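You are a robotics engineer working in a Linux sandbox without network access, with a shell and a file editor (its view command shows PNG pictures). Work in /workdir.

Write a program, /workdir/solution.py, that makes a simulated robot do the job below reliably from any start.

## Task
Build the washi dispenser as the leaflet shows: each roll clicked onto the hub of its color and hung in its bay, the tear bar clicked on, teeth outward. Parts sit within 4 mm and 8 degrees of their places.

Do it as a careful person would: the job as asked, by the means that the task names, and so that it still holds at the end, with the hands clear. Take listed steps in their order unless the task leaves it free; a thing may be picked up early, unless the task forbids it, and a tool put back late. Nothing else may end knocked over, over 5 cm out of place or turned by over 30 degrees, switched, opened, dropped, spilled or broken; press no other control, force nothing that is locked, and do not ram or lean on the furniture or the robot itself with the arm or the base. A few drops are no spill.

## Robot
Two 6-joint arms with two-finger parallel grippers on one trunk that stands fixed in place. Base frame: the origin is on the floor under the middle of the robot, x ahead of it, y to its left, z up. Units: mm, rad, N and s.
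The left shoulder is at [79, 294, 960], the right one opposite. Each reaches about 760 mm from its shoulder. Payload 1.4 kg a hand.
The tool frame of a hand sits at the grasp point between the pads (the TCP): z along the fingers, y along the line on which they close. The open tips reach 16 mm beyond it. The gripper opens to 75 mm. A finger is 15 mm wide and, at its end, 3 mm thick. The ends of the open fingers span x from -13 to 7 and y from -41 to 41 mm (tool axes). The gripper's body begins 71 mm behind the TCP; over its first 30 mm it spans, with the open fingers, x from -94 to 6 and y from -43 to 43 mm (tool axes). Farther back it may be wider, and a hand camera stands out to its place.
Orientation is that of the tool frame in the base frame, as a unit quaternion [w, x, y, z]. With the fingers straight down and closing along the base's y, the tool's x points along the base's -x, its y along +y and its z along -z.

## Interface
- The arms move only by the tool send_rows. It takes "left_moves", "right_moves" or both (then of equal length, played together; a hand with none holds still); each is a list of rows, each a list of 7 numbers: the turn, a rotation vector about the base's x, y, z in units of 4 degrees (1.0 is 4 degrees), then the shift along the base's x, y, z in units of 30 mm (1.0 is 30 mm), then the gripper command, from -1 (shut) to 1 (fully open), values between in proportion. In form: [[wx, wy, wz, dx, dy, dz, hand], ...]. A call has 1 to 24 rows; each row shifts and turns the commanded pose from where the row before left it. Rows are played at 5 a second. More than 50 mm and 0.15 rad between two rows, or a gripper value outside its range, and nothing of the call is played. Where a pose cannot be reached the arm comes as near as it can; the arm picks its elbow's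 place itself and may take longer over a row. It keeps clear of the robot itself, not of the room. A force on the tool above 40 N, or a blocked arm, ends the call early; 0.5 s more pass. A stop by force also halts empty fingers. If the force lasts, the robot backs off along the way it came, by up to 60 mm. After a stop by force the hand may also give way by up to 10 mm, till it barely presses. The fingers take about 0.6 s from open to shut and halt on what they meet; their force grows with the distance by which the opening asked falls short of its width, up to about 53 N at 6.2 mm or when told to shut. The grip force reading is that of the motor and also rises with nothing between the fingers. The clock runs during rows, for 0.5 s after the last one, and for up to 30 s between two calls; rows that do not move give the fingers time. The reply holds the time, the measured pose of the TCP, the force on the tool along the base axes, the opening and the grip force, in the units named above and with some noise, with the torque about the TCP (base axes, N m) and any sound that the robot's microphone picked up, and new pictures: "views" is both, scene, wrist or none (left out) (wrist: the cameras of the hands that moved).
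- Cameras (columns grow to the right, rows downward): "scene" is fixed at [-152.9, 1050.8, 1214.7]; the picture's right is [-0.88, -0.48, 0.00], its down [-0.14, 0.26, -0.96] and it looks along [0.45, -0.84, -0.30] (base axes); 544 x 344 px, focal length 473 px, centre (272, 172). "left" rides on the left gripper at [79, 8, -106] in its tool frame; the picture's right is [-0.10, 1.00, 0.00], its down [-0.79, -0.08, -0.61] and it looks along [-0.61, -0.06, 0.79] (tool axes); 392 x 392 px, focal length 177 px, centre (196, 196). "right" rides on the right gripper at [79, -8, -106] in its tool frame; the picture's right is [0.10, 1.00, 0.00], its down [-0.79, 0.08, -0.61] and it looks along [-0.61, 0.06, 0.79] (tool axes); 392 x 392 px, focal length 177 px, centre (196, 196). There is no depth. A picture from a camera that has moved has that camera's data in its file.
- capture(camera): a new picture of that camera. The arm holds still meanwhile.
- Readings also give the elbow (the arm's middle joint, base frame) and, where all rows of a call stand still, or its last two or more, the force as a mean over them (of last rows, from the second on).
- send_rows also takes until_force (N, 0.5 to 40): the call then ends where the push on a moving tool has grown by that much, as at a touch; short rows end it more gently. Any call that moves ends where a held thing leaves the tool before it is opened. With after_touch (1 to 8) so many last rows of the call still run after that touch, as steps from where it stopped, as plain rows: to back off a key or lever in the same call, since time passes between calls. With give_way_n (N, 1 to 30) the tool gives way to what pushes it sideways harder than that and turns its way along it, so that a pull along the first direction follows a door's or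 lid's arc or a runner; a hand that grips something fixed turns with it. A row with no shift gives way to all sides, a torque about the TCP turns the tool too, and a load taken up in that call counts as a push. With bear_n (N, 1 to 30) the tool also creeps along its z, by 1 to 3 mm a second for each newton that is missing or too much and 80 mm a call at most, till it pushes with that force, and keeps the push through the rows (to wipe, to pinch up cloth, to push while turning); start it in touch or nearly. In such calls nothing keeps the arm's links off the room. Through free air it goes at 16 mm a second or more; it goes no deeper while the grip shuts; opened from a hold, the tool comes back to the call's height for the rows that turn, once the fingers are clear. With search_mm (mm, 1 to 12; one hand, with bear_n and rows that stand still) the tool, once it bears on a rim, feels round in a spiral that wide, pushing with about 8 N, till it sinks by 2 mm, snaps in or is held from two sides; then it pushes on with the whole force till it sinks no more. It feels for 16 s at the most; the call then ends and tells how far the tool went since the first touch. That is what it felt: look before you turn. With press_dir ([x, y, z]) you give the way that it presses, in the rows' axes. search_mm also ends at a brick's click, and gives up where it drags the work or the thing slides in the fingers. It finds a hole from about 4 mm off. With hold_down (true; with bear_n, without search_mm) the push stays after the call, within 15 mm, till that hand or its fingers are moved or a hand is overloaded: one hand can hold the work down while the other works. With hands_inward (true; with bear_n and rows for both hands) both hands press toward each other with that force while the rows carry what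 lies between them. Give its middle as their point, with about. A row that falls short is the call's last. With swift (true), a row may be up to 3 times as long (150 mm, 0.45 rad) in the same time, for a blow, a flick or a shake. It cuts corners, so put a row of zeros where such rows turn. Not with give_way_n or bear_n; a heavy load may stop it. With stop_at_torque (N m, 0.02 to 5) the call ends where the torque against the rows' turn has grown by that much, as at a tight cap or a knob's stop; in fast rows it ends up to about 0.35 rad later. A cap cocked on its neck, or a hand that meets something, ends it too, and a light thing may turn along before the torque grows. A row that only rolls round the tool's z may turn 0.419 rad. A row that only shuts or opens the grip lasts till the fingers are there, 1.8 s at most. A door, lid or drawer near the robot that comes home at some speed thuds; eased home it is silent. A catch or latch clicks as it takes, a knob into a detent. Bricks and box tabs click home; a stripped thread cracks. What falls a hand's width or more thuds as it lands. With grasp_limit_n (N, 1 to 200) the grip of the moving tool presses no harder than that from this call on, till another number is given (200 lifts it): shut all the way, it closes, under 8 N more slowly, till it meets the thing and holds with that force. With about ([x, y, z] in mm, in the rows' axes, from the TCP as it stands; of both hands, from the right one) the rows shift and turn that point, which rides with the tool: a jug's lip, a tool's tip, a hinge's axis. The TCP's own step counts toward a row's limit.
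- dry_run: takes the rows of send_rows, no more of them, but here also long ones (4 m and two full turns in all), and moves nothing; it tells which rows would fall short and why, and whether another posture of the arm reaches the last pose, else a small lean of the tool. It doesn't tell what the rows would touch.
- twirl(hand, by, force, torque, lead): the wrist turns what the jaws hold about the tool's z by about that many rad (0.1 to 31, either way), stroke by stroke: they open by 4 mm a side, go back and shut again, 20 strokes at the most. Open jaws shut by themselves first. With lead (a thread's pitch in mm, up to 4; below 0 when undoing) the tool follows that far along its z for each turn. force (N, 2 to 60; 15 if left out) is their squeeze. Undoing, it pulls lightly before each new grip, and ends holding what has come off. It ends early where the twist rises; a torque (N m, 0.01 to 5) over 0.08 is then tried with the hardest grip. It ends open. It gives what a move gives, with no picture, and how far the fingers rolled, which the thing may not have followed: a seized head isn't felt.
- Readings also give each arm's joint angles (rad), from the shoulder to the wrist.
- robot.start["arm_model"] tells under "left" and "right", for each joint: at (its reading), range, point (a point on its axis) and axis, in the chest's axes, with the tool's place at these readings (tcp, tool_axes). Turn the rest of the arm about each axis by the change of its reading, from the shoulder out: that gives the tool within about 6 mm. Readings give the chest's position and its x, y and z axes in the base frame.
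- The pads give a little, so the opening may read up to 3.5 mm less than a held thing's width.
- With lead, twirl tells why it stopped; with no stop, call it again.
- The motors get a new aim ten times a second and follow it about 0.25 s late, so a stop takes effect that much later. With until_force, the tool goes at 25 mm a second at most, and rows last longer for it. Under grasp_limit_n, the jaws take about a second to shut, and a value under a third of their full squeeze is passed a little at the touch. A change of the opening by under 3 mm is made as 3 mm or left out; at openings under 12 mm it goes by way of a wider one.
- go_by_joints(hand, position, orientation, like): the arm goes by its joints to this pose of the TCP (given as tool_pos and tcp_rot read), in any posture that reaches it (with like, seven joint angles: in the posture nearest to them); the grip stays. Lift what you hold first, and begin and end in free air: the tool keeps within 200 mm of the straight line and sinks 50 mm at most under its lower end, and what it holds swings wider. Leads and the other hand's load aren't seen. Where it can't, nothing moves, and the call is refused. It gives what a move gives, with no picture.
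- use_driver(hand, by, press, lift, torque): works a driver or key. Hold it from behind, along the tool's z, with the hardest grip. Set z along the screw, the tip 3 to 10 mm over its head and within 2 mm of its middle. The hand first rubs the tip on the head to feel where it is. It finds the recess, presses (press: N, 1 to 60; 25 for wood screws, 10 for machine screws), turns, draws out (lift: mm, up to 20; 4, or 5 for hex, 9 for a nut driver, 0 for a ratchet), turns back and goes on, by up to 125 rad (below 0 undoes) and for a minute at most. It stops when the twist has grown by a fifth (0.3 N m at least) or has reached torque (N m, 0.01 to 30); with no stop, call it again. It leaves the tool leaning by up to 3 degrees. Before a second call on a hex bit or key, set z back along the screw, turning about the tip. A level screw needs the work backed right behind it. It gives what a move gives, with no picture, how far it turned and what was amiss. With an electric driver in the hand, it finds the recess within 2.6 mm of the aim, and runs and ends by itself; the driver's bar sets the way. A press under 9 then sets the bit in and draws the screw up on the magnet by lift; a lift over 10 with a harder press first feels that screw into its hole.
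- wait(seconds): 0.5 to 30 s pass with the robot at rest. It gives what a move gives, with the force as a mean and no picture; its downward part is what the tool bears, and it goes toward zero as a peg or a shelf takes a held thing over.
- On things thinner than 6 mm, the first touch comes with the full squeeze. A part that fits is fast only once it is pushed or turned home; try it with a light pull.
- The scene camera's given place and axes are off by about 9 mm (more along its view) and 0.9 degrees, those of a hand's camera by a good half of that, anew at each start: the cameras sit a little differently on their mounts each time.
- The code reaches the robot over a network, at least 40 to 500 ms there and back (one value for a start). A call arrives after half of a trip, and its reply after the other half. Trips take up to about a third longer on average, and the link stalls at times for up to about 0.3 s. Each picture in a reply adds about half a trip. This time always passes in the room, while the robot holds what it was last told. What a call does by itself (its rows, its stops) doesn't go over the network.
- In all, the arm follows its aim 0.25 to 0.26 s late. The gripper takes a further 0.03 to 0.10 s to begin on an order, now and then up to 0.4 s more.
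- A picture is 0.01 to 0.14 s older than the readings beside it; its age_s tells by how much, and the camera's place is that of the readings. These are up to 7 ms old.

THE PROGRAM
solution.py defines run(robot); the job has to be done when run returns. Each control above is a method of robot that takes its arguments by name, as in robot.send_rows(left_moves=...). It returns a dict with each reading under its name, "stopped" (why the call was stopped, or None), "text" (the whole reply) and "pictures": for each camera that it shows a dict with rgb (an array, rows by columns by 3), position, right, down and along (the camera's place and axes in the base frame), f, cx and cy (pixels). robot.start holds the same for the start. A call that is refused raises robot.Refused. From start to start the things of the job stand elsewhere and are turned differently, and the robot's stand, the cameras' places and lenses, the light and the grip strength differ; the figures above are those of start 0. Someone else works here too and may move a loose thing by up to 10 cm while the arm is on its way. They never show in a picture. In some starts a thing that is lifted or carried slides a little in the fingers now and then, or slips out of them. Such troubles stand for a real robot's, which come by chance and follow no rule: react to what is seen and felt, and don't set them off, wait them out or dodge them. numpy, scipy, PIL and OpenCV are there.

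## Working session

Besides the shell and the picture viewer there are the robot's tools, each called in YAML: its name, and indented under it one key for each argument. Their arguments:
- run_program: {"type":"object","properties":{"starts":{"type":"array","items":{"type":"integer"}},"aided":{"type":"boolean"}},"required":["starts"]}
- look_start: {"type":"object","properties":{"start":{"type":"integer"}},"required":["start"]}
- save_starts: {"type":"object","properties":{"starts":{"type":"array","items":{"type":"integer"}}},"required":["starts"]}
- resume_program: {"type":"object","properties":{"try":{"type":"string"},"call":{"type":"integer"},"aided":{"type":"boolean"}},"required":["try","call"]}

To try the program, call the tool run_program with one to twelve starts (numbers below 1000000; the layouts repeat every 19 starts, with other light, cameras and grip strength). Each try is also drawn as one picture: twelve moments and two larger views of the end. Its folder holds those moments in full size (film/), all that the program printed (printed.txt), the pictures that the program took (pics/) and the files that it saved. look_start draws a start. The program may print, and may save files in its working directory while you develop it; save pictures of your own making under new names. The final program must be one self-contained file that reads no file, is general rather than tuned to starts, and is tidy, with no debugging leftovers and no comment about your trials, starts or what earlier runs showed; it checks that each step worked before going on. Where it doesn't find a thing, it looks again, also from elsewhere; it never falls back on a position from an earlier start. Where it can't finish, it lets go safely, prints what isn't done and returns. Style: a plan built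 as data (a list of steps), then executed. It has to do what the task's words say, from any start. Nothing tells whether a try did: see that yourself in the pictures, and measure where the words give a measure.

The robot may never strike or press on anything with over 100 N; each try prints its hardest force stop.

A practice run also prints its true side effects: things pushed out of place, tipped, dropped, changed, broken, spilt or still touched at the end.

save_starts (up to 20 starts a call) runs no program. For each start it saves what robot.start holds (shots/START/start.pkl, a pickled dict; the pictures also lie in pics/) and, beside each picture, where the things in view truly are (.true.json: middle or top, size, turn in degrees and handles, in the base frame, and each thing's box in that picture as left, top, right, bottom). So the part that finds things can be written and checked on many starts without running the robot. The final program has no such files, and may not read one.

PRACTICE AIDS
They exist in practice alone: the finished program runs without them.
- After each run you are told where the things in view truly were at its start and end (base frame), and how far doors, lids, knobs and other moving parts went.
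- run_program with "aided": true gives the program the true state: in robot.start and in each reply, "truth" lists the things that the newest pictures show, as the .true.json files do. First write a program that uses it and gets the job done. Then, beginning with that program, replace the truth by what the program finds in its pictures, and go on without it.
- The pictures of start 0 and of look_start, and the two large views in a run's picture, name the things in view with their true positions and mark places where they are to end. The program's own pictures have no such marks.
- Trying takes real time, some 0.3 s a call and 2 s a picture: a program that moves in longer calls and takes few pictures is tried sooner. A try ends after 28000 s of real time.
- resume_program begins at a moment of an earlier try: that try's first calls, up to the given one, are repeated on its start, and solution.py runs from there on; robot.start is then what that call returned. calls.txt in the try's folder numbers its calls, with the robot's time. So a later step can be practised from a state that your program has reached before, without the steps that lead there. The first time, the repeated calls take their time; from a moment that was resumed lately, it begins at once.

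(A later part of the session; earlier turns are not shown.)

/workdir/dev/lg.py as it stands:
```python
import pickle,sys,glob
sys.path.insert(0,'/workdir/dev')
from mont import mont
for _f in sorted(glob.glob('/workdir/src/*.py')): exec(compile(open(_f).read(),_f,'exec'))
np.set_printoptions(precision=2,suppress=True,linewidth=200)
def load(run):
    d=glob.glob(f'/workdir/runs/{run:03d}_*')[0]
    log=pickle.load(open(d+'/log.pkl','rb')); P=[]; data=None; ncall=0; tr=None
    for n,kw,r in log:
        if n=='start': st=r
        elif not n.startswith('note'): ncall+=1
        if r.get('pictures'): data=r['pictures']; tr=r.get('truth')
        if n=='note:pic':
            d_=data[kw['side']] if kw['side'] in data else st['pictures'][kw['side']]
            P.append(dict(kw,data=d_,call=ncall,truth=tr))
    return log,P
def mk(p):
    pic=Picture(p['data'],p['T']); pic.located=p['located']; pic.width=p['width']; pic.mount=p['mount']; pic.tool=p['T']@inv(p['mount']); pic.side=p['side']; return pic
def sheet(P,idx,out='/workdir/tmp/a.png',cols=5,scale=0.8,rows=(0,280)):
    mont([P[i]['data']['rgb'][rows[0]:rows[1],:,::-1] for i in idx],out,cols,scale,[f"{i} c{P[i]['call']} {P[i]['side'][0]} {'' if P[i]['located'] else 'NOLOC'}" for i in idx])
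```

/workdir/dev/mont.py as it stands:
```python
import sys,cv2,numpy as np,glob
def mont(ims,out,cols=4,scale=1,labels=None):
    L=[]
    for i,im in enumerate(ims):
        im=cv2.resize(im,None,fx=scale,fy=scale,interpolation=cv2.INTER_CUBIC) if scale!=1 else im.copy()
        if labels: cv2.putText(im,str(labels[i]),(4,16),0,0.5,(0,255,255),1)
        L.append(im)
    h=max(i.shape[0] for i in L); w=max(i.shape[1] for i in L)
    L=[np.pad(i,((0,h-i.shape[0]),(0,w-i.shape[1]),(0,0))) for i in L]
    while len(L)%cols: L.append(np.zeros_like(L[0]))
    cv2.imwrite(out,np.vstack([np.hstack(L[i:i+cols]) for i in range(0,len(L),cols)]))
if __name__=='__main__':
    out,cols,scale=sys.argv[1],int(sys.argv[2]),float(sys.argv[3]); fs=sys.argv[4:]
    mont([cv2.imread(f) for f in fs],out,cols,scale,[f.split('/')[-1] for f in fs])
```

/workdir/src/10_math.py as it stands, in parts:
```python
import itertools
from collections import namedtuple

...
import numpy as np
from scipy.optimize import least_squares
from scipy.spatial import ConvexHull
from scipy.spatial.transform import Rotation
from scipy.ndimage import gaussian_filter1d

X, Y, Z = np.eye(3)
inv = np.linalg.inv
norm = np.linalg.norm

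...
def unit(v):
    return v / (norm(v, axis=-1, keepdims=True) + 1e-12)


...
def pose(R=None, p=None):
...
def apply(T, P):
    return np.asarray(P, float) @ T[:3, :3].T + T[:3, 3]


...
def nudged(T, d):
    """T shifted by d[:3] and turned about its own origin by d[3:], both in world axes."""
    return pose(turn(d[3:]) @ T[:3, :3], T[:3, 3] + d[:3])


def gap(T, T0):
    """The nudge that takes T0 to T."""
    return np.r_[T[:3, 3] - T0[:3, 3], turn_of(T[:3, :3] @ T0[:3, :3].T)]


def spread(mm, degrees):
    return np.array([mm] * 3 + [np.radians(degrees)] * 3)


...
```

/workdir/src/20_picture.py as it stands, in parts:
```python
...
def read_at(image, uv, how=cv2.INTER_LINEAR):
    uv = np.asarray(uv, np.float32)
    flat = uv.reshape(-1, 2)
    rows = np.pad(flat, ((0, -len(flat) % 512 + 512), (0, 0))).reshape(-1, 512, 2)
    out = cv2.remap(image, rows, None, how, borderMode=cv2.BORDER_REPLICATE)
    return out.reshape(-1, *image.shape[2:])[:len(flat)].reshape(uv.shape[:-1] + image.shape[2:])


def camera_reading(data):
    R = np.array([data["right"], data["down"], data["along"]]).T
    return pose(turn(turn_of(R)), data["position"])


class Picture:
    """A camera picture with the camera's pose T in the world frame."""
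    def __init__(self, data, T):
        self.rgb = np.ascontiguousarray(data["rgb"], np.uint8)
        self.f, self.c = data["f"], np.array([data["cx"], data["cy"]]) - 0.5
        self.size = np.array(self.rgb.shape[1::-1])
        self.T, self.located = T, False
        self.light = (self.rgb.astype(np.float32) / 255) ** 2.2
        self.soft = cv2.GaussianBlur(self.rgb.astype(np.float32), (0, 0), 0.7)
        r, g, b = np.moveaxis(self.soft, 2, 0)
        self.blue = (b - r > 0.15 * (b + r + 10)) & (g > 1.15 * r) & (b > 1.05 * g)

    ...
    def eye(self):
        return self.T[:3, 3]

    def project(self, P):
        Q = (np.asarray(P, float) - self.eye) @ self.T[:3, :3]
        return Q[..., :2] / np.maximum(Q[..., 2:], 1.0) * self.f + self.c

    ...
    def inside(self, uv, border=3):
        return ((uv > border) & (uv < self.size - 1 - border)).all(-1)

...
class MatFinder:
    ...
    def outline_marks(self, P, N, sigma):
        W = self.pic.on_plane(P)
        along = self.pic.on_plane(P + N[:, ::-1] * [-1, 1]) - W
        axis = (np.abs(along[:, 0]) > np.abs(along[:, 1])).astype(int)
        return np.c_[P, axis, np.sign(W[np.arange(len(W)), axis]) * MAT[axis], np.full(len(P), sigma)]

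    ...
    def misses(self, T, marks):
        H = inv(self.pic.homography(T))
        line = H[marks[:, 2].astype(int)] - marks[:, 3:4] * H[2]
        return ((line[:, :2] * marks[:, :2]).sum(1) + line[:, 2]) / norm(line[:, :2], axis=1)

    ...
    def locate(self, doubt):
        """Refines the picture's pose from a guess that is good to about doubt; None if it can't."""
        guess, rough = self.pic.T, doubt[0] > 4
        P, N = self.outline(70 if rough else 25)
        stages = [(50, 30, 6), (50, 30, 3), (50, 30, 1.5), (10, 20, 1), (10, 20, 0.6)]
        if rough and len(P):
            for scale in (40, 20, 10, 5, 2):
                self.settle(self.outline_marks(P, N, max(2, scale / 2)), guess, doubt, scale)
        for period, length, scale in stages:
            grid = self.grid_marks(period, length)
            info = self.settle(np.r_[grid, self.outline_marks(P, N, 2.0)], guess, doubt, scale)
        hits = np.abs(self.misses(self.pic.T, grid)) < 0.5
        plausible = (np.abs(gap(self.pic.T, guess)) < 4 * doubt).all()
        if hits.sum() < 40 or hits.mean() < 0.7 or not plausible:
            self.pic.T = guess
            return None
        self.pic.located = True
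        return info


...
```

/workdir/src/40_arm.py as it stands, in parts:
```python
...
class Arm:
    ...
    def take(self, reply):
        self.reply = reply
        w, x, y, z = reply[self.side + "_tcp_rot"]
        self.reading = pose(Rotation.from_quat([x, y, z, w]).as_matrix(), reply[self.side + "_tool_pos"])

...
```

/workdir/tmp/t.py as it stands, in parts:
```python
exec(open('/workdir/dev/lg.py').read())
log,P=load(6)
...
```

View /workdir/tmp/a.png

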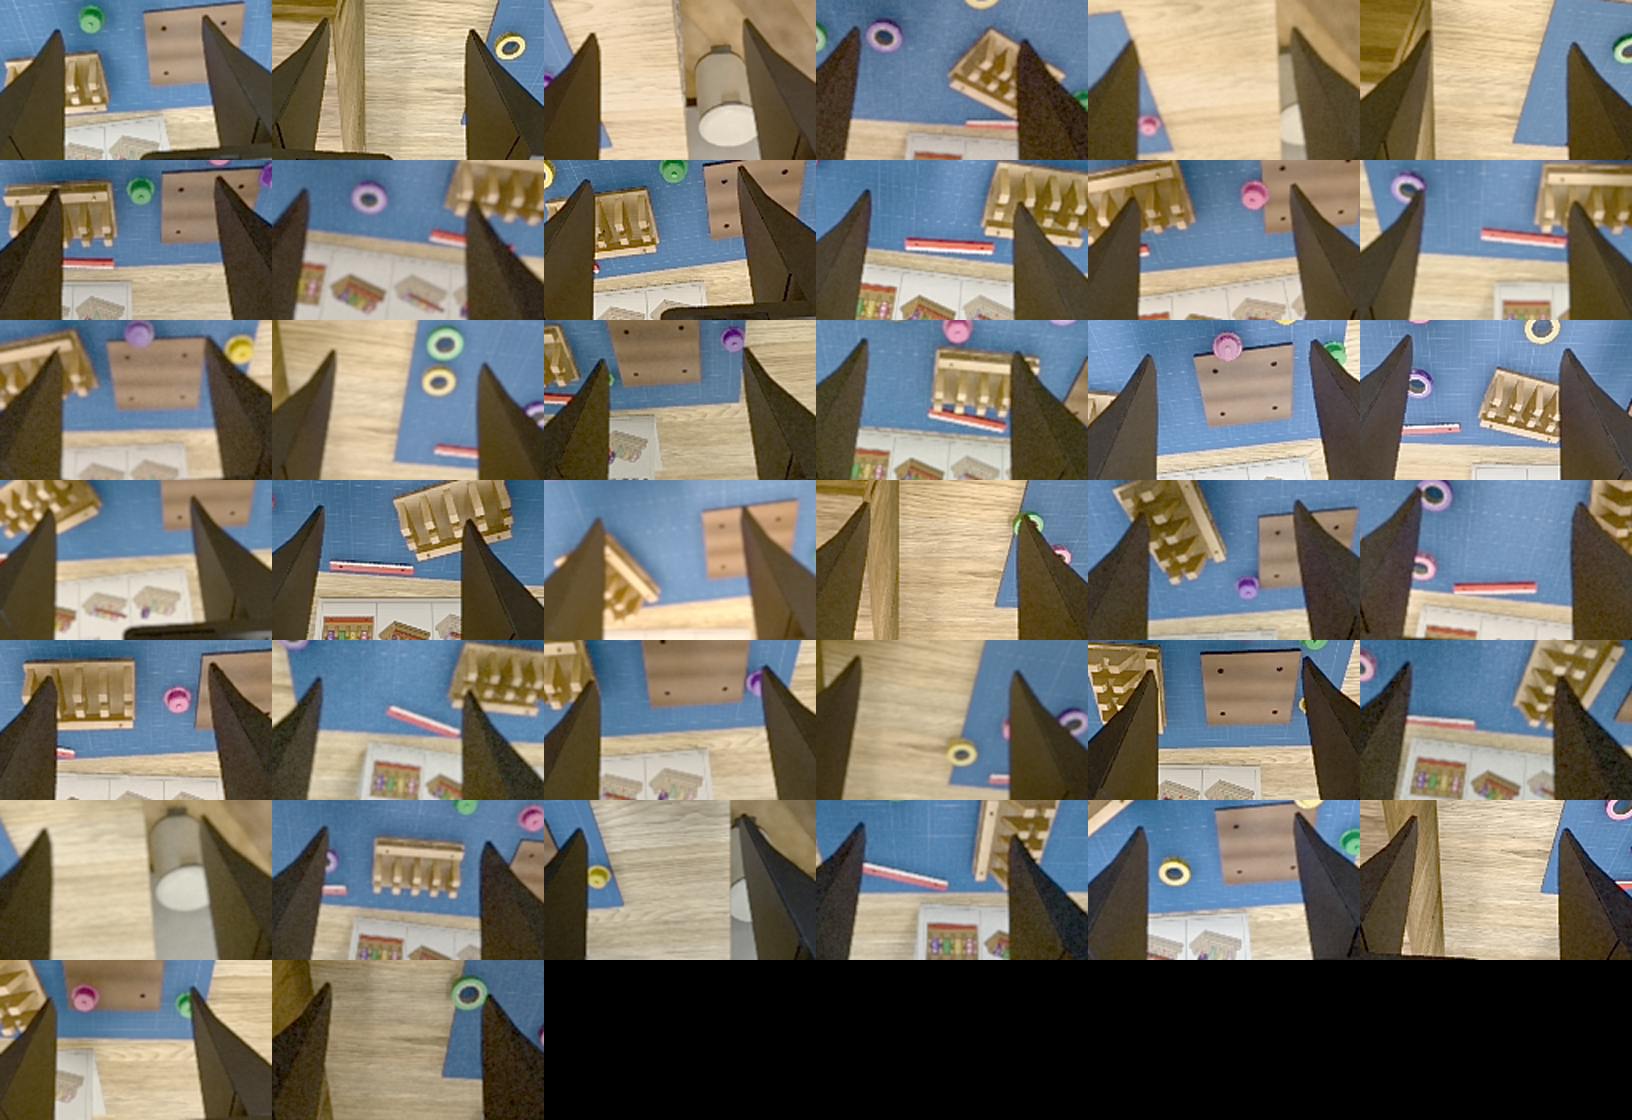

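```bash
cd /workdir; cat > dev/fing0.py <<'E'
exec(open('/workdir/dev/lg.py').read())
def nominal(st,side):
    w,x,y,z=st[side+'_tcp_rot']; T=pose(Rotation.from_quat([x,y,z,w]).as_matrix(),st[side+'_tool_pos'])
    return inv(T)@camera_reading(st['pictures'][side])
G=[]
for s in range(19):
    st=pickle.load(open(f'/workdir/shots/{s}/start.pkl','rb'))
    for side in ['left','right']: G.append((nominal(st,side),[(Picture(st['pictures'][side],np.eye(4)),75.)]))
log,P=load(6)
G[13][1].extend([(Picture(P[i]['data'],np.eye(4)),P[i]['width']) for i in list(range(50,55))+[59,62]+list(range(64,70))])
G[12][1].extend([(Picture(P[i]['data'],np.eye(4)),P[i]['width']) for i in list(range(1,10))])
# inner chain: (x,t,z); outer chain
names='xf xb xb2 t0 x1 t1 x2 t2'.split()
def chains(p):
    xf,xb,xb2,t0,x1,t1,x2,t2=p
    return [((xf-3,0,16),(xb+1,0,16),2,-1),((xb,0,16),(xb2,0,-25),12,-1),((xf,t0,16),(x1,t1,-10),7,1),((x1,t1,-10),(x2,t2,-40),10,1)]
def pts(p,w):
    P=[];D=[];S=[]
    for s in (-1,1):
        for a,b,n,o in chains(p):
            a,b=[np.array([v[0],s*(w/2+v[1]),v[2]],float) for v in (a,b)]
            t=(np.arange(n)+1)/(n+1); P.append(a+t[:,None]*(b-a)); D.append(np.tile(unit(b-a),(n,1))); S+= [s*o]*n
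    return np.vstack(P),np.vstack(D),np.array(S)
def normals(pic,P,D,S):
    uv=pic.project(P); t=unit(pic.project(P+.1*D)-uv); N=np.c_[-t[:,1],t[:,0]]; N*= (np.sign(N[:,0])*S)[:,None]
    return uv,N
def edges(pic,uv,N,r):
    t=np.arange(-r-3,r+3.01,0.5); L=pic.light.sum(2)
    Tn=N[:,::-1]*[-1,1]
    pr=sum(read_at(L,uv[:,None]+t[:,None]*N[:,None]+o*Tn[:,None],cv2.INTER_CUBIC) for o in (-1,0,1))/3
    g=gaussian_filter1d(pr,1.2,axis=1,order=1)
    inner=gaussian_filter1d(pr,2,axis=1)
    sc=(g[:,6:-6]/(inner[:,:-12]+0.05))
    j=sc.argmax(1)+6; i=np.arange(len(j))
    for _ in range(3): j=np.clip(j+(g[i,j+1]>g[i,j])-1*(g[i,j-1]>g[i,j]),2,len(t)-3)
    a,b,c=g[i,j-1],g[i,j],g[i,j+1]
    return t[j]+0.25*np.clip((a-c)/np.minimum(a-2*b+c,-1e-9),-1,1),sc.max(1)
p=np.array([2,-9,-42,3,4,9,6,22.])
M=[]
for nom,pics in G:
    pic,w=pics[0]; pic.T=nom; uv,N=normals(pic,*pts(p,w)); L=np.log(cv2.GaussianBlur(pic.light.sum(2),(0,0),1)+.03)
    d=np.dstack(np.meshgrid(np.arange(-14,15),np.arange(-14,15))).reshape(-1,1,2)
    sc=np.clip(read_at(L,uv+d+2*N)-read_at(L,uv+d-2*N),-1,1).mean(1); k=d[sc.argmax(),0]
    M.append(np.r_[-nom[:3,:2]@k*146/177,0,0,0])
M=np.array(M); D0=spread(3,0.5)
for r in (4,3,2,2,1.5,1.5):
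    obs=[]
    for (nom,pics),m in zip(G,M):
        o=[]
        for pic,w in pics:
            pic.T=nudged(nom,m); uv,N=normals(pic,*pts(p,w)); e,g=edges(pic,uv,N,r); o.append((uv+e[:,None]*N,N,np.clip(g/0.15,0,1)))
        obs.append(o)
    def f(x):
        p=x[:8]; M=x[8:].reshape(-1,6)*D0; out=[]
        for (nom,pics),m,o in zip(G,M,obs):
            for (pic,w),(q,N,g) in zip(pics,o):
                pic.T=nudged(nom,m); out.append(g*((pic.project(pts(p,w)[0])-q)*N).sum(1))
        return np.concatenate(out+[x[8:]*0.5])
    from scipy.sparse import lil_matrix
    n=62; sp=lil_matrix((len(f(np.r_[p,(M/D0).ravel()])),8+M.size)); row=0
    for i,(nom,pics) in enumerate(G): k=n*len(pics); sp[row:row+k,:8]=1; sp[row:row+k,8+6*i:14+6*i]=1; row+=k
    for i in range(M.size): sp[row+i,8+i]=1
    res=least_squares(f,np.r_[p,(M/D0).ravel()],jac_sparsity=sp,loss='soft_l1',f_scale=r/3,max_nfev=12)
    p=res.x[:8]; M=res.x[8:].reshape(-1,6)*D0
    print(dict(zip(names,p.round(2))),np.median(np.abs(res.fun)))
print((M/spread(1,1)).mean(0),(M/spread(1,1)).std(0)); print(M[12:14]/spread(1,1))
ims=[]
for gi,k in [(13,6),(13,10),(13,12),(12,4),(7,0),(8,0)]:
    pic,w=G[gi][1][k]; pic.T=nudged(G[gi][0],M[gi]); im=cv2.resize((255*(pic.rgb[160:260,105:295,::-1]/255.)**0.55).astype(np.uint8),None,fx=4,fy=4,interpolation=cv2.INTER_CUBIC)
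    for u,v in pic.project(np.r_[pts(p,w)[0],[[p[0],w/2,16],[p[0],-w/2,16]]]): cv2.circle(im,(int((u-105+.5)*4),int((v-160+.5)*4)),1,(0,0,255),-1)
    ims.append(im)
mont(ims,'/workdir/tmp/a.png',2)
E
time python3 dev/fing0.py
```

```text
{'xf': np.float64(5.35), 'xb': np.float64(-10.21), 'xb2': np.float64(-36.89), 't0': np.float64(1.6), 'x1': np.float64(4.49), 't1': np.float64(7.72), 'x2': np.float64(5.36), 't2': np.float64(19.24)} 0.17837239229280127
{'xf': np.float64(5.51), 'xb': np.float64(-8.81), 'xb2': np.float64(-36.55), 't0': np.float64(2.33), 'x1': np.float64(4.97), 't1': np.float64(7.24), 'x2': np.float64(5.71), 't2': np.float64(18.8)} 0.13256949605128704
{'xf': np.float64(5.78), 'xb': np.float64(-8.12), 'xb2': np.float64(-36.39), 't0': np.float64(2.33), 'x1': np.float64(4.99), 't1': np.float64(7.45), 'x2': np.float64(6.01), 't2': np.float64(18.74)} 0.11889104508226461
{'xf': np.float64(5.9), 'xb': np.float64(-8.0), 'xb2': np.float64(-36.28), 't0': np.float64(2.31), 'x1': np.float64(5.09), 't1': np.float64(7.45), 'x2': np.float64(6.11), 't2': np.float64(18.75)} 0.11773018038342237
{'xf': np.float64(6.0), 'xb': np.float64(-7.91), 'xb2': np.float64(-36.14), 't0': np.float64(2.32), 'x1': np.float64(5.19), 't1': np.float64(7.46), 'x2': np.float64(6.2), 't2': np.float64(18.77)} 0.11552947809017691
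{'xf': np.float64(6.02), 'xb': np.float64(-7.89), 'xb2': np.float64(-36.12), 't0': np.float64(2.31), 'x1': np.float64(5.2), 't1': np.float64(7.46), 'x2': np.float64(6.21), 't2': np.float64(18.78)} 0.11627730545536323
[ 0.52 -0.08  0.19 -0.18  0.04 -0.  ] [4.53 3.31 5.82 0.67 0.42 0.26]
[[ 0.16  0.24 -1.75  0.31 -0.39  0.84]
 [ 3.68 -5.19  0.03 -0.12  0.37 -0.49]]
real	0m11.507s
user	0m11.362s
sys	0m0.308s
```

View /workdir/tmp/a.png

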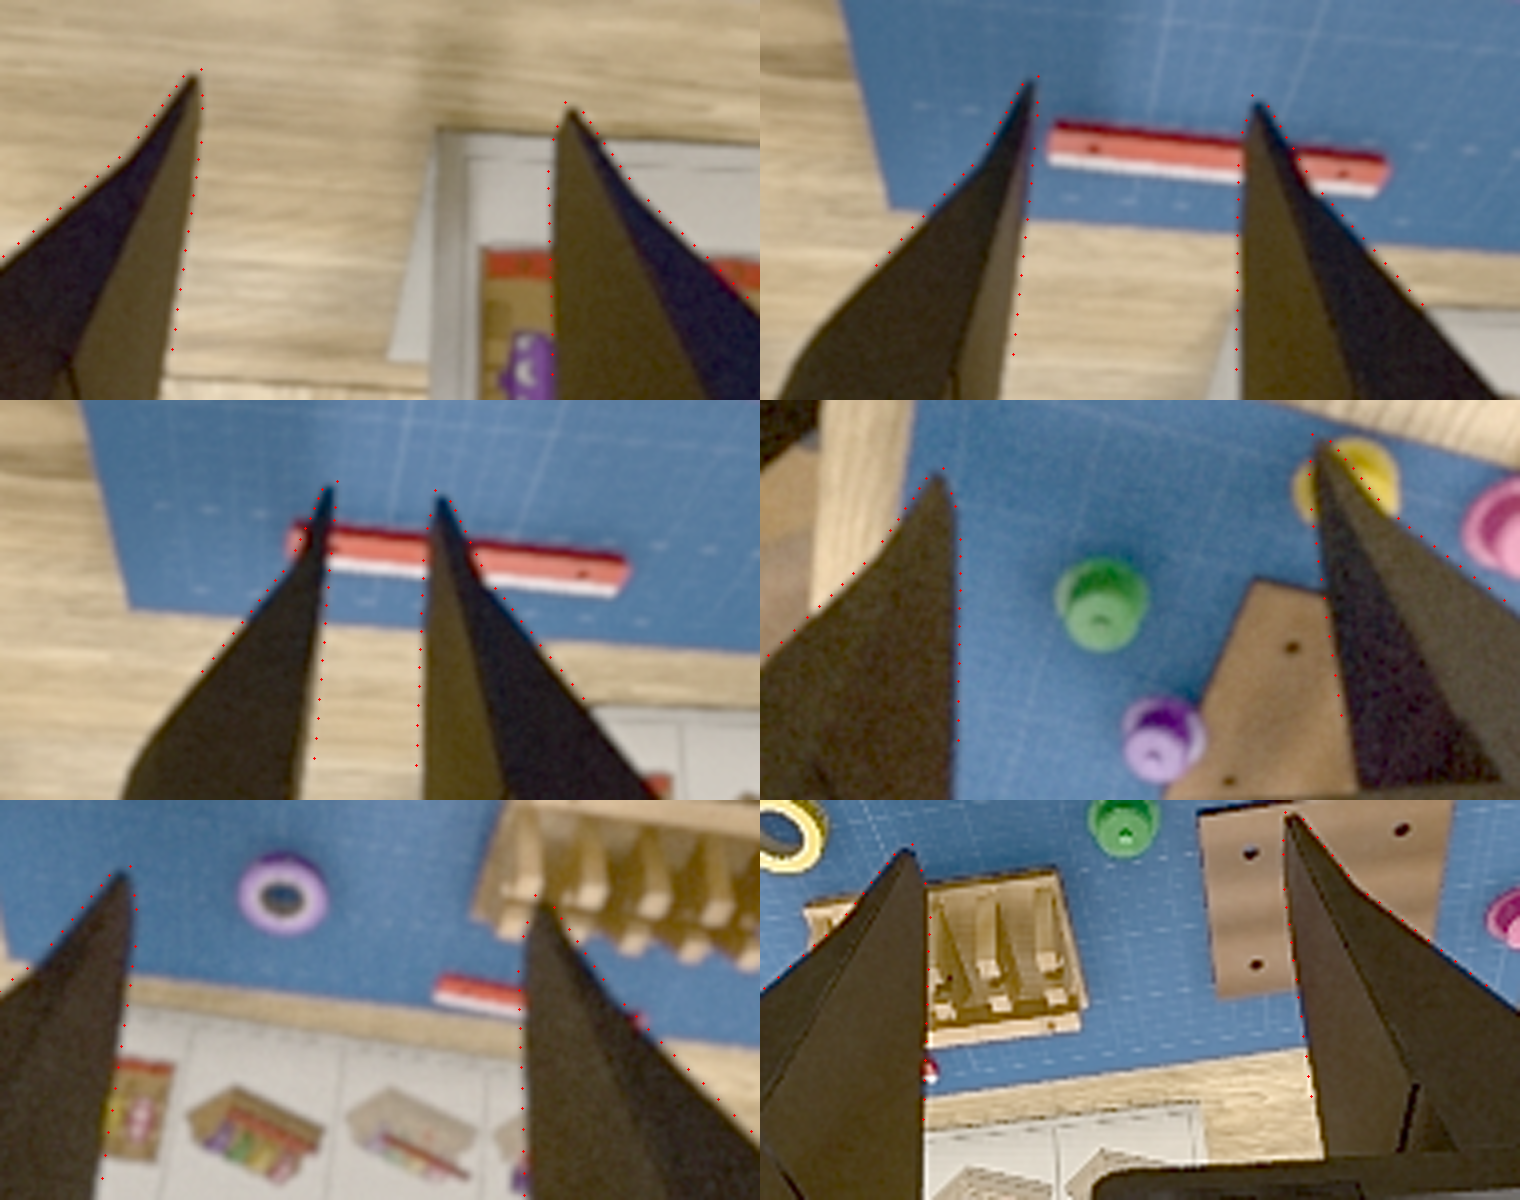

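```bash
cd /workdir; cat > /tmp/a.py <<'E'
exec(open('/workdir/dev/lg.py').read())
log,P=load(6)
for gam in (1,1.3,1.6,2.2):
  for row in (195,205,225,240):
    W=[];Gp=[]
    for i in range(64,69):
        im=(P[i]['data']['rgb'].astype(np.float32)/255)**gam; pr=im[row-1:row+2].mean((0,2))
        g=gaussian_filter1d(pr,0.7,order=1); c=191-(row-195)*0.03; h=P[i]['width']*0.8
        lo,hi=int(c-h-6),int(c+h+6)
        def pk(g,a,b):
            j=a+g[a:b].argmax(); return j+0.5*(g[j-1]-g[j+1])/(g[j-1]-2*g[j]+g[j+1])
        W.append(P[i]['width']); Gp.append(pk(-g,int(c),hi)-pk(g,lo,int(c)))
    k=np.polyfit(W,Gp,1); print(gam,row,np.round(Gp,2),k, np.round(Gp-np.polyval(k,W),2))
print(P[66]['data']['rgb'][228,150:175].T)
st=pickle.load(open('shots/4/start.pkl','rb')); print(st['pictures']['left']['rgb'][228,215:250].T)
st=pickle.load(open('shots/3/start.pkl','rb')); print(st['pictures']['right']['rgb'][205,130:160].T)
E
python3 /tmp/a.py
```

```text
1 195 [89.   57.65 48.7  35.97 23.77] [1.09 1.15] [ 6.19 -8.83 -0.36  2.15  0.85]
1 205 [89.65 71.82 52.88 37.33 25.12] [1.17 1.86] [ 0.18 -0.13 -0.37  0.43 -0.11]
1 225 [92.57 74.76 55.03 38.15 26.37] [1.21 2.06] [-0.07  0.24 -0.18 -0.15  0.16]
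1 240 [95.28 77.1  57.18 40.11 28.12] [1.22 3.5 ] [-0.02  0.16 -0.17 -0.11  0.14]
1.3 195 [88.82 57.47 48.43 35.69 23.42] [1.09 0.75] [ 6.17 -8.8  -0.37  2.18  0.83]
1.3 205 [89.3  71.57 52.69 37.02 24.83] [1.17 1.6 ] [ 0.12 -0.09 -0.29  0.39 -0.13]
1.3 225 [92.24 74.46 54.76 37.95 26.06] [1.21 1.84] [-0.09  0.24 -0.16 -0.08  0.09]
1.3 240 [94.99 76.87 56.96 39.92 27.85] [1.22 3.29] [-0.05  0.18 -0.16 -0.07  0.1 ]
1.6 195 [66.25 57.32 48.19 35.43 23.04] [ 0.76 11.05] [-2.11  0.42  3.52  1.46 -3.29]
1.6 205 [89.01 71.33 52.5  36.78 24.58] [1.17 1.39] [ 0.09 -0.08 -0.24  0.38 -0.15]
1.6 225 [92.   74.16 54.52 37.78 25.83] [1.21 1.65] [-0.06  0.18 -0.16 -0.03  0.07]
1.6 240 [94.75 76.68 56.76 39.75 27.62] [1.22 3.1 ] [-0.07  0.2  -0.15 -0.04  0.06]
2.2 195 [65.89 57.05 31.07 34.91 22.45] [0.78 6.35] [ 0.71  3.64 -9.79  5.03  0.41]
2.2 205 [88.56 70.94 52.1  36.36 24.08] [1.17 0.92] [ 0.05 -0.05 -0.21  0.4  -0.2 ]
2.2 225 [91.64 73.67 54.14 37.48 25.45] [1.2  1.32] [ 0.    0.09 -0.17  0.03  0.05]
2.2 240 [94.31 76.3  56.39 39.44 27.2 ] [1.22 2.75] [-0.11  0.22 -0.14  0.02  0.  ]
[[ 14  13  11  12  13  13  10  10  11  11  17  28  39  44  45  45  45  47  61 117 171 186 184 182 183]
 [  9   8   7   8   8   9   6   7   7   7  10  20  29  33  34  34  34  35  46  97 145 157 153 151 153]
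 [  5   4   4   4   4   5   2   2   3   2   4  10  16  19  19  20  20  19  26  69 109 115 111 108 110]]
[[186 177 176 191 199 192 184 186 174 175 178 180 199 190 184 183 194 203 212 217 217 215 214 214 213 213 220 191  37  34  34  33  32  33  33]
 [152 143 142 157 164 156 150 152 141 141 144 146 165 155 150 147 159 168 178 183 182 180 179 179 177 178 188 165  19  20  22  23  21  23  21]
 [101  92  92 106 112 105  98 101  89  92  96  97 115 105  99  97 108 116 126 130 129 127 126 126 124 124 138 126   0   6  11  12  10  11  10]]
[[ 22  23  23  21  19  26  48  84 113 119 118 120 122 125 123 117 110 100  90  85  84  83  83  80  77  69  62  57  55  50]
 [ 14  16  16  13  10  16  37  70  97 102 100 103 104 107 104  98  96  90  81  79  79  80  79  79  78  72  67  65  66  63]
 [  9  10  10   7   5   8  24  54  78  82  81  85  86  90  90  88  87  86  82  82  86  87  89  89  90  87  86  89  90  90]]
```

```bash
cd /workdir; python3 - <<'E'
s=open('dev/fing0.py').read()
s=s.replace("L=pic.light.sum(2)\n    Tn","L=((pic.rgb.astype(np.float32)/255)**GAM).sum(2)\n    Tn")
s=s.replace("G=[]\n","G=[]; GAM=float(sys.argv[1])\n",1)
s=s.replace("names='xf xb xb2 t0 x1 t1 x2 t2'.split()","names='xf xb xb2 t0 x1 t1 x2 t2 i0 i1'.split()").replace("x2,t2=p","x2,t2,i0,i1=p").replace("((xf-3,0,16),(xb+1,0,16),2,-1),((xb,0,16),(xb2,0,-25),12,-1)","((xf-3,i0,16),(xb+1,i0,16),2,-1),((xb,i0,16),(xb2,i1,-25),12,-1)").replace("6,22.])","6,22.,0,0])").replace("p=np.array([2,-9,-42,3,4,9,","p=np.array([6,-8,-36,2.3,5,7.5,").replace("6,22.,0,0","6,19.,0,0")
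s=s.replace("x[:8]","x[:10]").replace("x[8:]","x[10:]").replace("8+M.size","10+M.size").replace(":8]=1","  :10]=1").replace("8+6*i:14+6*i","10+6*i:16+6*i").replace("8+i]","10+i]")
s=s.replace("print(dict(zip(names,p.round(2)))","if r<2: print(p")
s=s.replace("ims=[]\nfor gi","""B=[]
for (nom,pics),m,o in zip(G,M,obs):
    pic,w=pics[0]; pic.T=nudged(nom,m); q,N,g=o[0]; d=((q-pic.project(pts(p,w)[0]))*N).sum(1)
    L=pic.rgb.astype(np.float32).sum(2); sh=np.median((read_at(L,q+.7*N)-read_at(L,q-.7*N))/(read_at(L,q+4*N)-read_at(L,q-4*N)))
    B.append((sh,np.median(d),np.median(np.abs(d))))
B=np.array(B); print(B[B[:,0].argsort()][::2].T, np.polyfit(B[:,0],B[:,1],1))
ims=[]
for gi""")
open('dev/fing0.py','w').write(s)
E
python3 dev/fing0.py 2.2; python3 dev/fing0.py 1.5; python3 dev/fing0.py 1
```

```text
[  5.89  -6.84 -43.8    2.9    5.77   7.56   5.99  19.81  -0.29   1.75] 0.09171242640509901
[  5.91  -6.81 -43.78   2.9    5.79   7.55   6.02  19.81  -0.29   1.75] 0.09181420160400462
[ 0.63  0.14  1.82 -0.04  0.04  0.01] [4.79 3.15 6.28 0.27 0.25 0.25]
[[ 0.68 -1.07 -1.2   0.06 -0.35  0.36]
 [ 4.25 -4.67  0.59 -0.03  0.4  -0.24]]
[[ 0.43  0.45  0.49  0.51  0.53  0.56  0.6   0.61  0.65  0.66  0.68  0.72  0.73  0.76  0.77  0.88  0.96  0.97  1.04]
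 [-0.03  0.01 -0.01  0.   -0.02 -0.01 -0.01 -0.04  0.   -0.02 -0.03  0.01 -0.01 -0.02 -0.02 -0.01  0.01 -0.04  0.01]
 [ 0.11  0.1   0.07  0.09  0.07  0.07  0.08  0.12  0.08  0.12  0.11  0.04  0.07  0.09  0.08  0.05  0.09  0.09  0.08]] [ 0.01 -0.02]
[  5.79  -6.87 -43.88   2.79   5.63   7.47   5.9   19.67  -0.11   1.92] 0.08664242929649216
[  5.81  -6.86 -43.86   2.78   5.63   7.48   5.92  19.67  -0.11   1.92] 0.08730841925933377
[ 0.64  0.16  1.55 -0.04  0.04  0.02] [4.78 3.16 6.29 0.26 0.28 0.25]
[[ 0.45 -1.22 -1.26  0.02 -0.22  0.31]
 [ 4.   -4.64  0.55 -0.02  0.54 -0.24]]
[[ 0.46  0.48  0.51  0.56  0.56  0.59  0.63  0.64  0.68  0.71  0.72  0.75  0.76  0.78  0.81  0.91  0.96  1.01  1.04]
 [-0.03  0.01 -0.04 -0.01  0.02 -0.    0.01 -0.03  0.01 -0.02 -0.04  0.01 -0.02 -0.    0.   -0.    0.02  0.    0.  ]
 [ 0.11  0.09  0.07  0.08  0.07  0.06  0.09  0.1   0.08  0.13  0.09  0.05  0.1   0.06  0.07  0.05  0.09  0.08  0.06]] [ 0.04 -0.04]
[  5.7   -6.95 -43.95   2.64   5.45   7.39   5.81  19.48   0.07   2.11] 0.09318135997517404
[  5.71  -6.94 -43.95   2.65   5.47   7.39   5.83  19.48   0.06   2.11] 0.0924256825518594
[ 0.64  0.18  1.28 -0.04  0.04  0.03] [4.79 3.14 6.32 0.26 0.33 0.26]
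[[ 0.18 -1.26 -1.33  0.01 -0.06  0.31]
 [ 3.77 -4.57  0.46  0.01  0.68 -0.23]]
[[ 0.48  0.49  0.53  0.57  0.58  0.6   0.65  0.65  0.7   0.71  0.73  0.74  0.76  0.78  0.81  0.94  0.95  1.    1.04]
 [-0.02  0.01 -0.03 -0.02  0.    0.   -0.03  0.02 -0.04  0.01 -0.01  0.   -0.01 -0.01 -0.01  0.02 -0.01  0.03  0.  ]
 [ 0.09  0.09  0.08  0.09  0.08  0.08  0.1   0.07  0.07  0.08  0.07  0.08  0.09  0.08  0.08  0.06  0.11  0.08  0.06]] [ 0.05 -0.04]
```

```bash
cd /workdir; cat > src/30_shapes.py <<'E'


# ---------------------------------------------------------------- shapes

def box(xs, ys, zs):
    return np.array(list(itertools.product(xs, ys, zs)), float)


def prism(profile, xs):
    return np.array([(x, y, z) for x in xs for y, z in profile], float)


def rectangle(ys, zs):
    return [(ys[0], zs[0]), (ys[1], zs[0]), (ys[1], zs[1]), (ys[0], zs[1])]


def line(a, b, step=3.0):
    """Rows of a point and a direction along a straight edge."""
    a, b = np.array(a, float), np.array(b, float)
    t = np.linspace(0, 1, max(1, int(norm(b - a) / step)) + 2)[1:-1, None]
    return np.c_[a + t * (b - a), np.tile(unit(b - a), (len(t), 1))]


def prism_lines(profile, xs):
    sides = list(zip(profile, profile[1:] + profile[:1]))
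    return ([line((x, *a), (x, *b)) for x in xs for a, b in sides]
            + [line((xs[0], *a), (xs[1], *a)) for a in profile])


def circle(r, z, centre=(0, 0), count=None):
    a = np.linspace(0, 2 * np.pi, count or max(12, int(2.5 * r)), endpoint=False)
    return np.c_[centre[0] + r * np.cos(a), centre[1] + r * np.sin(a), z + 0 * a, -np.sin(a), np.cos(a), 0 * a]


def lathe(*circles):
    return np.vstack([circle(r, z, count=16)[:, :3] for r, z in circles])


def ring(radii, zs):
    corners = np.array([circle(r, z, count=16)[:, :3] for r in radii for z in zs])
    return [np.r_[corners[:, i], corners[:, i - 1]] for i in range(16)]


class Shape:
    """Convex blocks, the edges that show on them, and round walls (radius, foot, top) about z."""

    def __init__(self, blocks, edges=(), walls=()):
        self.blocks, self.walls = blocks, walls
        self.edges = np.vstack([np.zeros((0, 6)), *edges])
        faces = [np.unique(ConvexHull(b).equations.round(4), axis=0) for b in blocks]
        self.faces = np.array([np.resize(f, (max(map(len, faces)), 4)) for f in faces], np.float32)
        self.corners = np.vstack(blocks)
        self.bounds = np.array([self.corners.min(0), self.corners.max(0)])

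    def heights(self, P):
        flat = self.faces.reshape(-1, 4)
        return (np.asarray(P, np.float32) @ flat[:, :3].T + flat[:, 3]).reshape(-1, *self.faces.shape[:2])

    def distance(self, P):
        """At most the distance of each point from the shape; below zero inside."""
        d = np.maximum(self.bounds[0] - P, P - self.bounds[1]).max(-1)
        near = d < 25
        d[near] = np.maximum(d[near], self.heights(P[near]).max(2).min(1))
        return d

    def hides(self, P, eye, grow=-0.4):
        start, end = self.heights(P) - grow, self.heights(eye) - grow
        t = start / np.where(start == end, 1e-9, start - end)
        enter = np.where(start > end, t, 0).max(2).clip(0)
        leave = np.where(start <= end, np.where(start == end, -start * 1e9, t), 1).min(2).clip(None, 1)
        return (enter < leave).any(1)

    def outline(self, eye):
        """The edges that show from the eye."""
        edges = [self.edges]
        for r, foot, top in self.walls:
            for sign in (-1, 1):
                a = np.arctan2(eye[1], eye[0]) + sign * np.arccos(min(1, r / (norm(eye[:2]) + 1e-6)))
                edges.append(line((r * np.cos(a), r * np.sin(a), foot), (r * np.cos(a), r * np.sin(a), top), 2))
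        edges = np.vstack(edges)
        return edges[~self.hides(edges[:, :3], eye)]

    def paint(self, pic, T):
        mask = np.zeros(pic.size[::-1], np.uint8)
        for block in self.blocks:
            W = apply(T, block)
            if ((W - pic.eye) @ pic.T[:3, 2]).min() > 10:
                cv2.fillConvexPoly(mask, cv2.convexHull((pic.project(W) * 8).round().astype(np.int32)), 1, shift=3)
        return mask > 0


TIP = 16.0
FINGER = [(TIP, -6.9, 5.8, 2.8), (-10, -30.3, 5.6, 7.5), (-40, -57.4, 5.9, 19.7), (-71, -94, 6, 28)]


@functools.lru_cache(None)
def hand(opening):
    """The fingers and the gripper's body in the tool frame; FINGER lists z, back, front and thickness."""
    blocks, edges = [box((-94, 6), (-43, 43), (-130, -71))], []
    for s in (-1, 1):
        cuts = [box((back, front), (s * (opening / 2 + 0.05 * (TIP - z) - 0.1), s * (opening / 2 + thick)), (z,))
                for z, back, front, thick in FINGER]
        blocks += [np.r_[a, b] for a, b in zip(cuts, cuts[1:])]
        edges += [line(cuts[0][0], cuts[0][2], 5), line(cuts[0][0], cuts[1][0]), line(cuts[0][3], cuts[1][3]),
                  line(cuts[1][0], (cuts[1][0] + cuts[2][0]) / 2), line(cuts[1][3], cuts[2][3])]
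    return Shape(blocks, edges)


# ---------------------------------------------------------------- fitting shapes to pictures

Fit = namedtuple("Fit", "T support info")


def find_edges(pic, uv, N, reach):
    """For each pixel, how far along its normal the likeliest edge lies, and how strong that is."""
    t = np.arange(-reach - 2, reach + 2.1, 0.5)
    Q = uv[:, None] + t[:, None] * N[:, None]
    along = (N[:, ::-1] * [-1, 1])[:, None]
    profile = read_at(pic.tone, np.array([Q - along, Q, Q + along]), cv2.INTER_CUBIC).mean(0)
    slope = norm(gaussian_filter1d(profile, 0.9, axis=1, order=1), axis=2)
    slope /= np.sqrt(profile.mean((1, 2)) + 0.03)[:, None]
    a, b, c = slope[:, 2:-4], slope[:, 3:-3], slope[:, 4:-2]
    peaks = b * (b >= a) * (b > c)
    best = np.arange(len(uv)), (np.sqrt(peaks) * np.exp(-0.5 * (t[3:-3] / reach) ** 2)).argmax(1)
    a, b, c = a[best], b[best], c[best]
    offset = t[3:-3][best[1]] + 0.25 * np.clip((a - c) / np.minimum(a - 2 * b + c, -1e-9), -1, 1)
    return offset, np.clip((peaks[best] - 0.01) / 0.05, 0, 1)


def edge_rows(pic, edges, T, reach):
    """Per edge point: how a nudge of T moves it across itself in the picture, its miss and its weight."""
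    W = apply(T, edges[:, :3])
    uv = pic.project(W)
    N = unit(pic.project(W + 0.1 * edges[:, 3:] @ T[:3, :3].T) - uv)[:, ::-1] * [-1, 1]
    depth = (W - pic.eye) @ pic.T[:3, 2]
    seen = pic.inside(uv, 4) & (depth > 15)
    if not seen.any():
        return np.zeros((0, 8))
    W, uv, N, depth = W[seen], uv[seen], N[seen], depth[seen]
    G = np.c_[N * pic.f, -(N * (uv - pic.c)).sum(1)] @ pic.T[:3, :3].T / depth[:, None]
    return np.c_[G, np.cross(W - T[:3, 3], G), np.transpose(find_edges(pic, uv, N, reach))]


def fit(outline, T, pics, doubt, reaches=(3, 2, 1.5, 1, 1), guess=None):
    """Moves T, within about doubt of the guess, till the edges that outline(pic, T) gives meet the pictures'."""
    guess = T if guess is None else guess
    prior = np.diag(doubt ** -2.0) if doubt.ndim == 1 else inv(doubt)
    for reach in reaches:
        rows = np.vstack([edge_rows(pic, outline(pic, T), T, reach) for pic in pics])
        if len(rows) < 12:
            return Fit(T, 0.0, prior)
        J, miss, strength = rows[:, :6], rows[:, 6], rows[:, 7]
        trust = 10 * min(1, 40 * len(pics) / len(rows))
        step = np.zeros(6)
        for scale in (reach, reach / 2, reach / 3, reach / 3):
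            w = trust * strength / (1 + ((miss - J @ step) / scale) ** 2) ** 2
            info = J.T @ (J * w[:, None]) + prior
            step = np.linalg.solve(info, J.T @ (w * miss) - prior @ gap(T, guess))
        T = nudged(T, step)
    return Fit(T, np.mean(strength / (1 + ((miss - J @ step) / 0.6) ** 2)), info)


def find_mount(pics, nominal):
    """The camera's true pose in the tool frame, from the fingers' outline in its pictures."""
    pics = [pic.placed(nominal) for pic in pics]

    def outline(pic, T):
        return hand(round(pic.width)).edges

    shifts = box(np.arange(-16, 17), np.arange(-16, 17), (0,))[:, :2]
    grown = np.arange(0.86, 1.15, 0.02)
    contrast = 0
    for pic in pics:
        level = np.log(pic.soft.sum(2) + 40)
        edges = outline(pic, None)
        uv = pic.project(edges[:, :3])
        N = unit(pic.project(edges[:, :3] + 0.1 * edges[:, 3:]) - uv)[:, ::-1] * [-1, 1]
        N *= np.sign(N[:, :1] * edges[:, 1:2] * (np.abs(edges[:, 1:2]) - pic.width / 2 - 2.5))
        Q = (uv - pic.c) * grown[:, None, None, None] + pic.c + shifts[:, None]
        contrast += np.clip(read_at(level, Q + 2 * N) - read_at(level, Q - 2 * N), -0.5, 0.5).mean(2)
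    size, shift = np.unravel_index(np.argmax(contrast), contrast.shape)
    reach = norm(nominal[:3, 3] - TIP * Z) / grown[size]
    T = pose(p=nominal[:3, :3] @ np.r_[shifts[shift] * reach / pics[0].f, reach * (1 - grown[size])])
    found = fit(outline, T, pics, spread(6, 0.5), guess=np.eye(4))
    return inv(found.T) @ nominal, found.support
E
python3 - <<'E'
s=open('/workdir/src/10_math.py').read()
s=s.replace("import itertools\n","import copy\nimport functools\nimport itertools\n").replace("""from scipy.optimize import least_squares
from scipy.spatial import ConvexHull
from scipy.spatial.transform import Rotation
from scipy.ndimage import gaussian_filter1d
""","""from scipy.ndimage import gaussian_filter1d
from scipy.optimize import least_squares
from scipy.spatial import ConvexHull
from scipy.spatial.transform import Rotation
""")
open('/workdir/src/10_math.py','w').write(s)
s=open('/workdir/src/20_picture.py').read()
s=s.replace("self.light = (self.rgb.astype(np.float32) / 255) ** 2.2","self.tone = (self.rgb.astype(np.float32) / 255) ** 1.5")
s=s.replace("""    def project(self, P):""","""    def placed(self, T):
        \"\"\"The same picture with its camera's pose given in another frame.\"\"\"
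        other = copy.copy(self)
        other.T = T
        return other

    def project(self, P):""")
s=s.replace("""        if hits.sum() < 40 or hits.mean() < 0.7 or not plausible:""","""        if rough:
            border = self.outline_marks(P, N, 2.0)
            met = border[np.abs(self.misses(self.pic.T, border)) < 1.5, 2]
            plausible &= min(np.sum(met == 0), np.sum(met == 1)) > 12
        if hits.sum() < 40 or hits.mean() < 0.7 or not plausible:""")
open('/workdir/src/20_picture.py','w').write(s)
E
cat > /tmp/a.py <<'E'
exec(open('/workdir/dev/lg.py').read())
import time
def nominal(st,side):
    w,x,y,z=st[side+'_tcp_rot']; T=pose(Rotation.from_quat([x,y,z,w]).as_matrix(),st[side+'_tool_pos'])
    return inv(T)@camera_reading(st['pictures'][side])
for s in range(19):
    st=pickle.load(open(f'/workdir/shots/{s}/start.pkl','rb'))
    for side in ['left','right']:
        pic=Picture(st['pictures'][side],np.eye(4)); pic.width=75; nom=nominal(st,side); t=time.time()
        M,sup=find_mount([pic],nom); print(s,side,gap(M,nom)/spread(1,1),round(sup,2),round(time.time()-t,2),end=' | ' if side=='left' else '\n')
log,P=load(6)
for idx in [[50],[51],[52],[53],[59],[62],[64],[65],[66],[67],[68],[50,51,52,66,67]]:
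    nom=nominal(log[0][2],'right'); M,sup=find_mount([mk(P[i]) for i in idx],nom); print(idx,gap(M,nom)/spread(1,1),sup, apply(inv(M),[0,0,16]))
print(P[-1]['model'][12:18]/spread(1,1))
E
python3 /tmp/a.py
```

```text
0 left [ 1.15 -1.6  -7.01 -0.36  0.29  0.31] 0.95 0.07 | 0 right [ 5.14  0.18 -7.49 -0.51 -0.33  0.34] 0.94 0.03
1 left [ 1.21  2.44 -0.42 -0.23 -0.11  0.14] 0.92 0.04 | 1 right [-3.49  2.3  12.03 -0.11  0.1   0.39] 0.92 0.04
2 left [-1.62  2.96  8.27  0.08  0.73  0.  ] 0.93 0.03 | 2 right [ 7.36 -7.21 -3.54 -0.01  0.18 -0.03] 0.88 0.03
3 left [-3.95 -2.79  6.72  0.4  -0.24 -0.23] 0.95 0.03 | 3 right [-2.02  4.03 12.51 -0.7   0.04  0.33] 0.91 0.03
4 left [-5.86  3.98 -4.7   0.11 -0.1  -0.13] 0.94 0.03 | 4 right [ 4.8   0.59  1.7  -0.01  0.08  0.12] 0.95 0.03
5 left [-2.61  2.15  6.65  0.07  0.44 -0.18] 0.9 0.03 | 5 right [ 4.14 -5.31  3.04 -0.03  0.06  0.18] 0.91 0.03
6 left [ 0.48 -1.75 -1.38 -0.05 -0.18  0.11] 0.92 0.03 | 6 right [ 4.13 -4.28  0.52  0.04  0.5  -0.11] 0.94 0.03
7 left [10.71  2.06 -6.86  0.25 -0.14 -0.08] 0.93 0.03 | 7 right [ 0.55  1.36 -1.98 -0.21  0.04 -0.01] 0.93 0.03
8 left [-3.74 -6.94  9.24 -0.17 -0.14 -0.02] 0.9 0.03 | 8 right [-2.82  0.42  2.33  0.05 -0.02  0.  ] 0.95 0.03
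9 left [  6.64   5.6  -12.83  -0.12   0.14  -0.03] 0.95 0.03 | 9 right [ 7.22  2.07 -2.62  0.16 -0.26 -0.2 ] 0.96 0.03
10 left [ 6.49  1.53 -4.83 -0.08  0.12 -0.11] 0.88 0.03 | 10 right [-0.28  0.62  4.17  0.06  0.02  0.19] 0.91 0.03
11 left [-1.    0.02  1.34  0.23  0.26 -0.04] 0.93 0.03 | 11 right [-6.68 -4.16  2.7   0.4  -0.27  0.03] 0.88 0.03
12 left [-2.65  0.16  8.28  0.26 -0.1  -0.12] 0.92 0.03 | 12 right [10.4   1.98  1.64 -0.01  0.16  0.04] 0.93 0.03
13 left [-5.02 -3.29 15.83 -0.2   0.02  0.08] 0.95 0.03 | 13 right [-2.92  4.85  2.55  0.23  0.23 -0.14] 0.96 0.03
14 left [ 1.66 -5.07  1.24  0.01 -0.56  0.07] 0.94 0.03 | 14 right [ 2.45  2.99 -0.15  0.22 -0.28 -0.12] 0.95 0.03
15 left [-4.27  1.15  2.24 -0.34  0.36 -0.03] 0.93 0.03 | 15 right [-1.92 -1.86  8.82  0.21  0.48 -0.11] 0.93 0.03
16 left [-6.95  5.88  6.65 -0.    0.04 -0.09] 0.91 0.03 | 16 right [ 2.37  2.21 -0.47 -0.42  0.14  0.32] 0.92 0.03
17 left [-2.5   0.17  0.95  0.11 -0.25  0.16] 0.96 0.03 | 17 right [-0.59 -1.28 -3.59 -0.2   0.11  0.12] 0.93 0.03
18 left [ 10.98   4.31 -10.6    0.05  -0.05  -0.3 ] 0.96 0.03 | 18 right [-1.46 -3.    6.03 -0.44 -0.16  0.44] 0.92 0.03
[50] [ 4.44 -3.87  0.65  0.09  0.35  0.06] 0.9328718689435673 [  3.86  -6.24 148.42]
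[51] [ 4.27 -4.29  0.64  0.01  0.42 -0.07] 0.9230405175041522 [  3.9   -6.18 148.37]
[52] [ 4.4  -4.29  0.7   0.06  0.34 -0.14] 0.9046490893353104 [  3.92  -6.22 148.4 ]
[53] [ 4.36 -4.02  0.48  0.14  0.37 -0.06] 0.9349558160544447 [  3.93  -6.29 148.53]
[59] [ 4.19 -4.47  0.42  0.    0.5  -0.18] 0.8773391058081599 [  3.92  -6.14 148.52]
[62] [ 4.26 -4.13  0.49  0.05  0.47 -0.04] 0.8793417620547223 [  3.88  -6.13 148.47]
[64] [ 4.34 -4.22  0.71  0.03  0.37 -0.08] 0.9298678342477631 [  3.88  -6.19 148.35]
[65] [ 4.26 -4.18  0.79  0.09  0.4  -0.09] 0.9473177255997596 [  3.95  -6.12 148.24]
[66] [ 4.93 -4.71  0.2  -0.04  0.21 -0.24] 0.9005699171459164 [  3.96  -6.44 149.13]
[67] [ 4.64 -4.44  0.54 -0.01  0.29 -0.12] 0.9043879850994638 [  3.93  -6.27 148.67]
[68] [ 4.54 -4.55  0.55 -0.01  0.34 -0.17] 0.9121112158162156 [  3.97  -6.2  148.62]
[50, 51, 52, 66, 67] [ 4.16 -4.5   0.54 -0.01  0.48 -0.17] 0.9106920734448996 [  3.93  -6.13 148.41]
[-3.64 -3.45 -4.58  0.3  -0.03  0.04]
```

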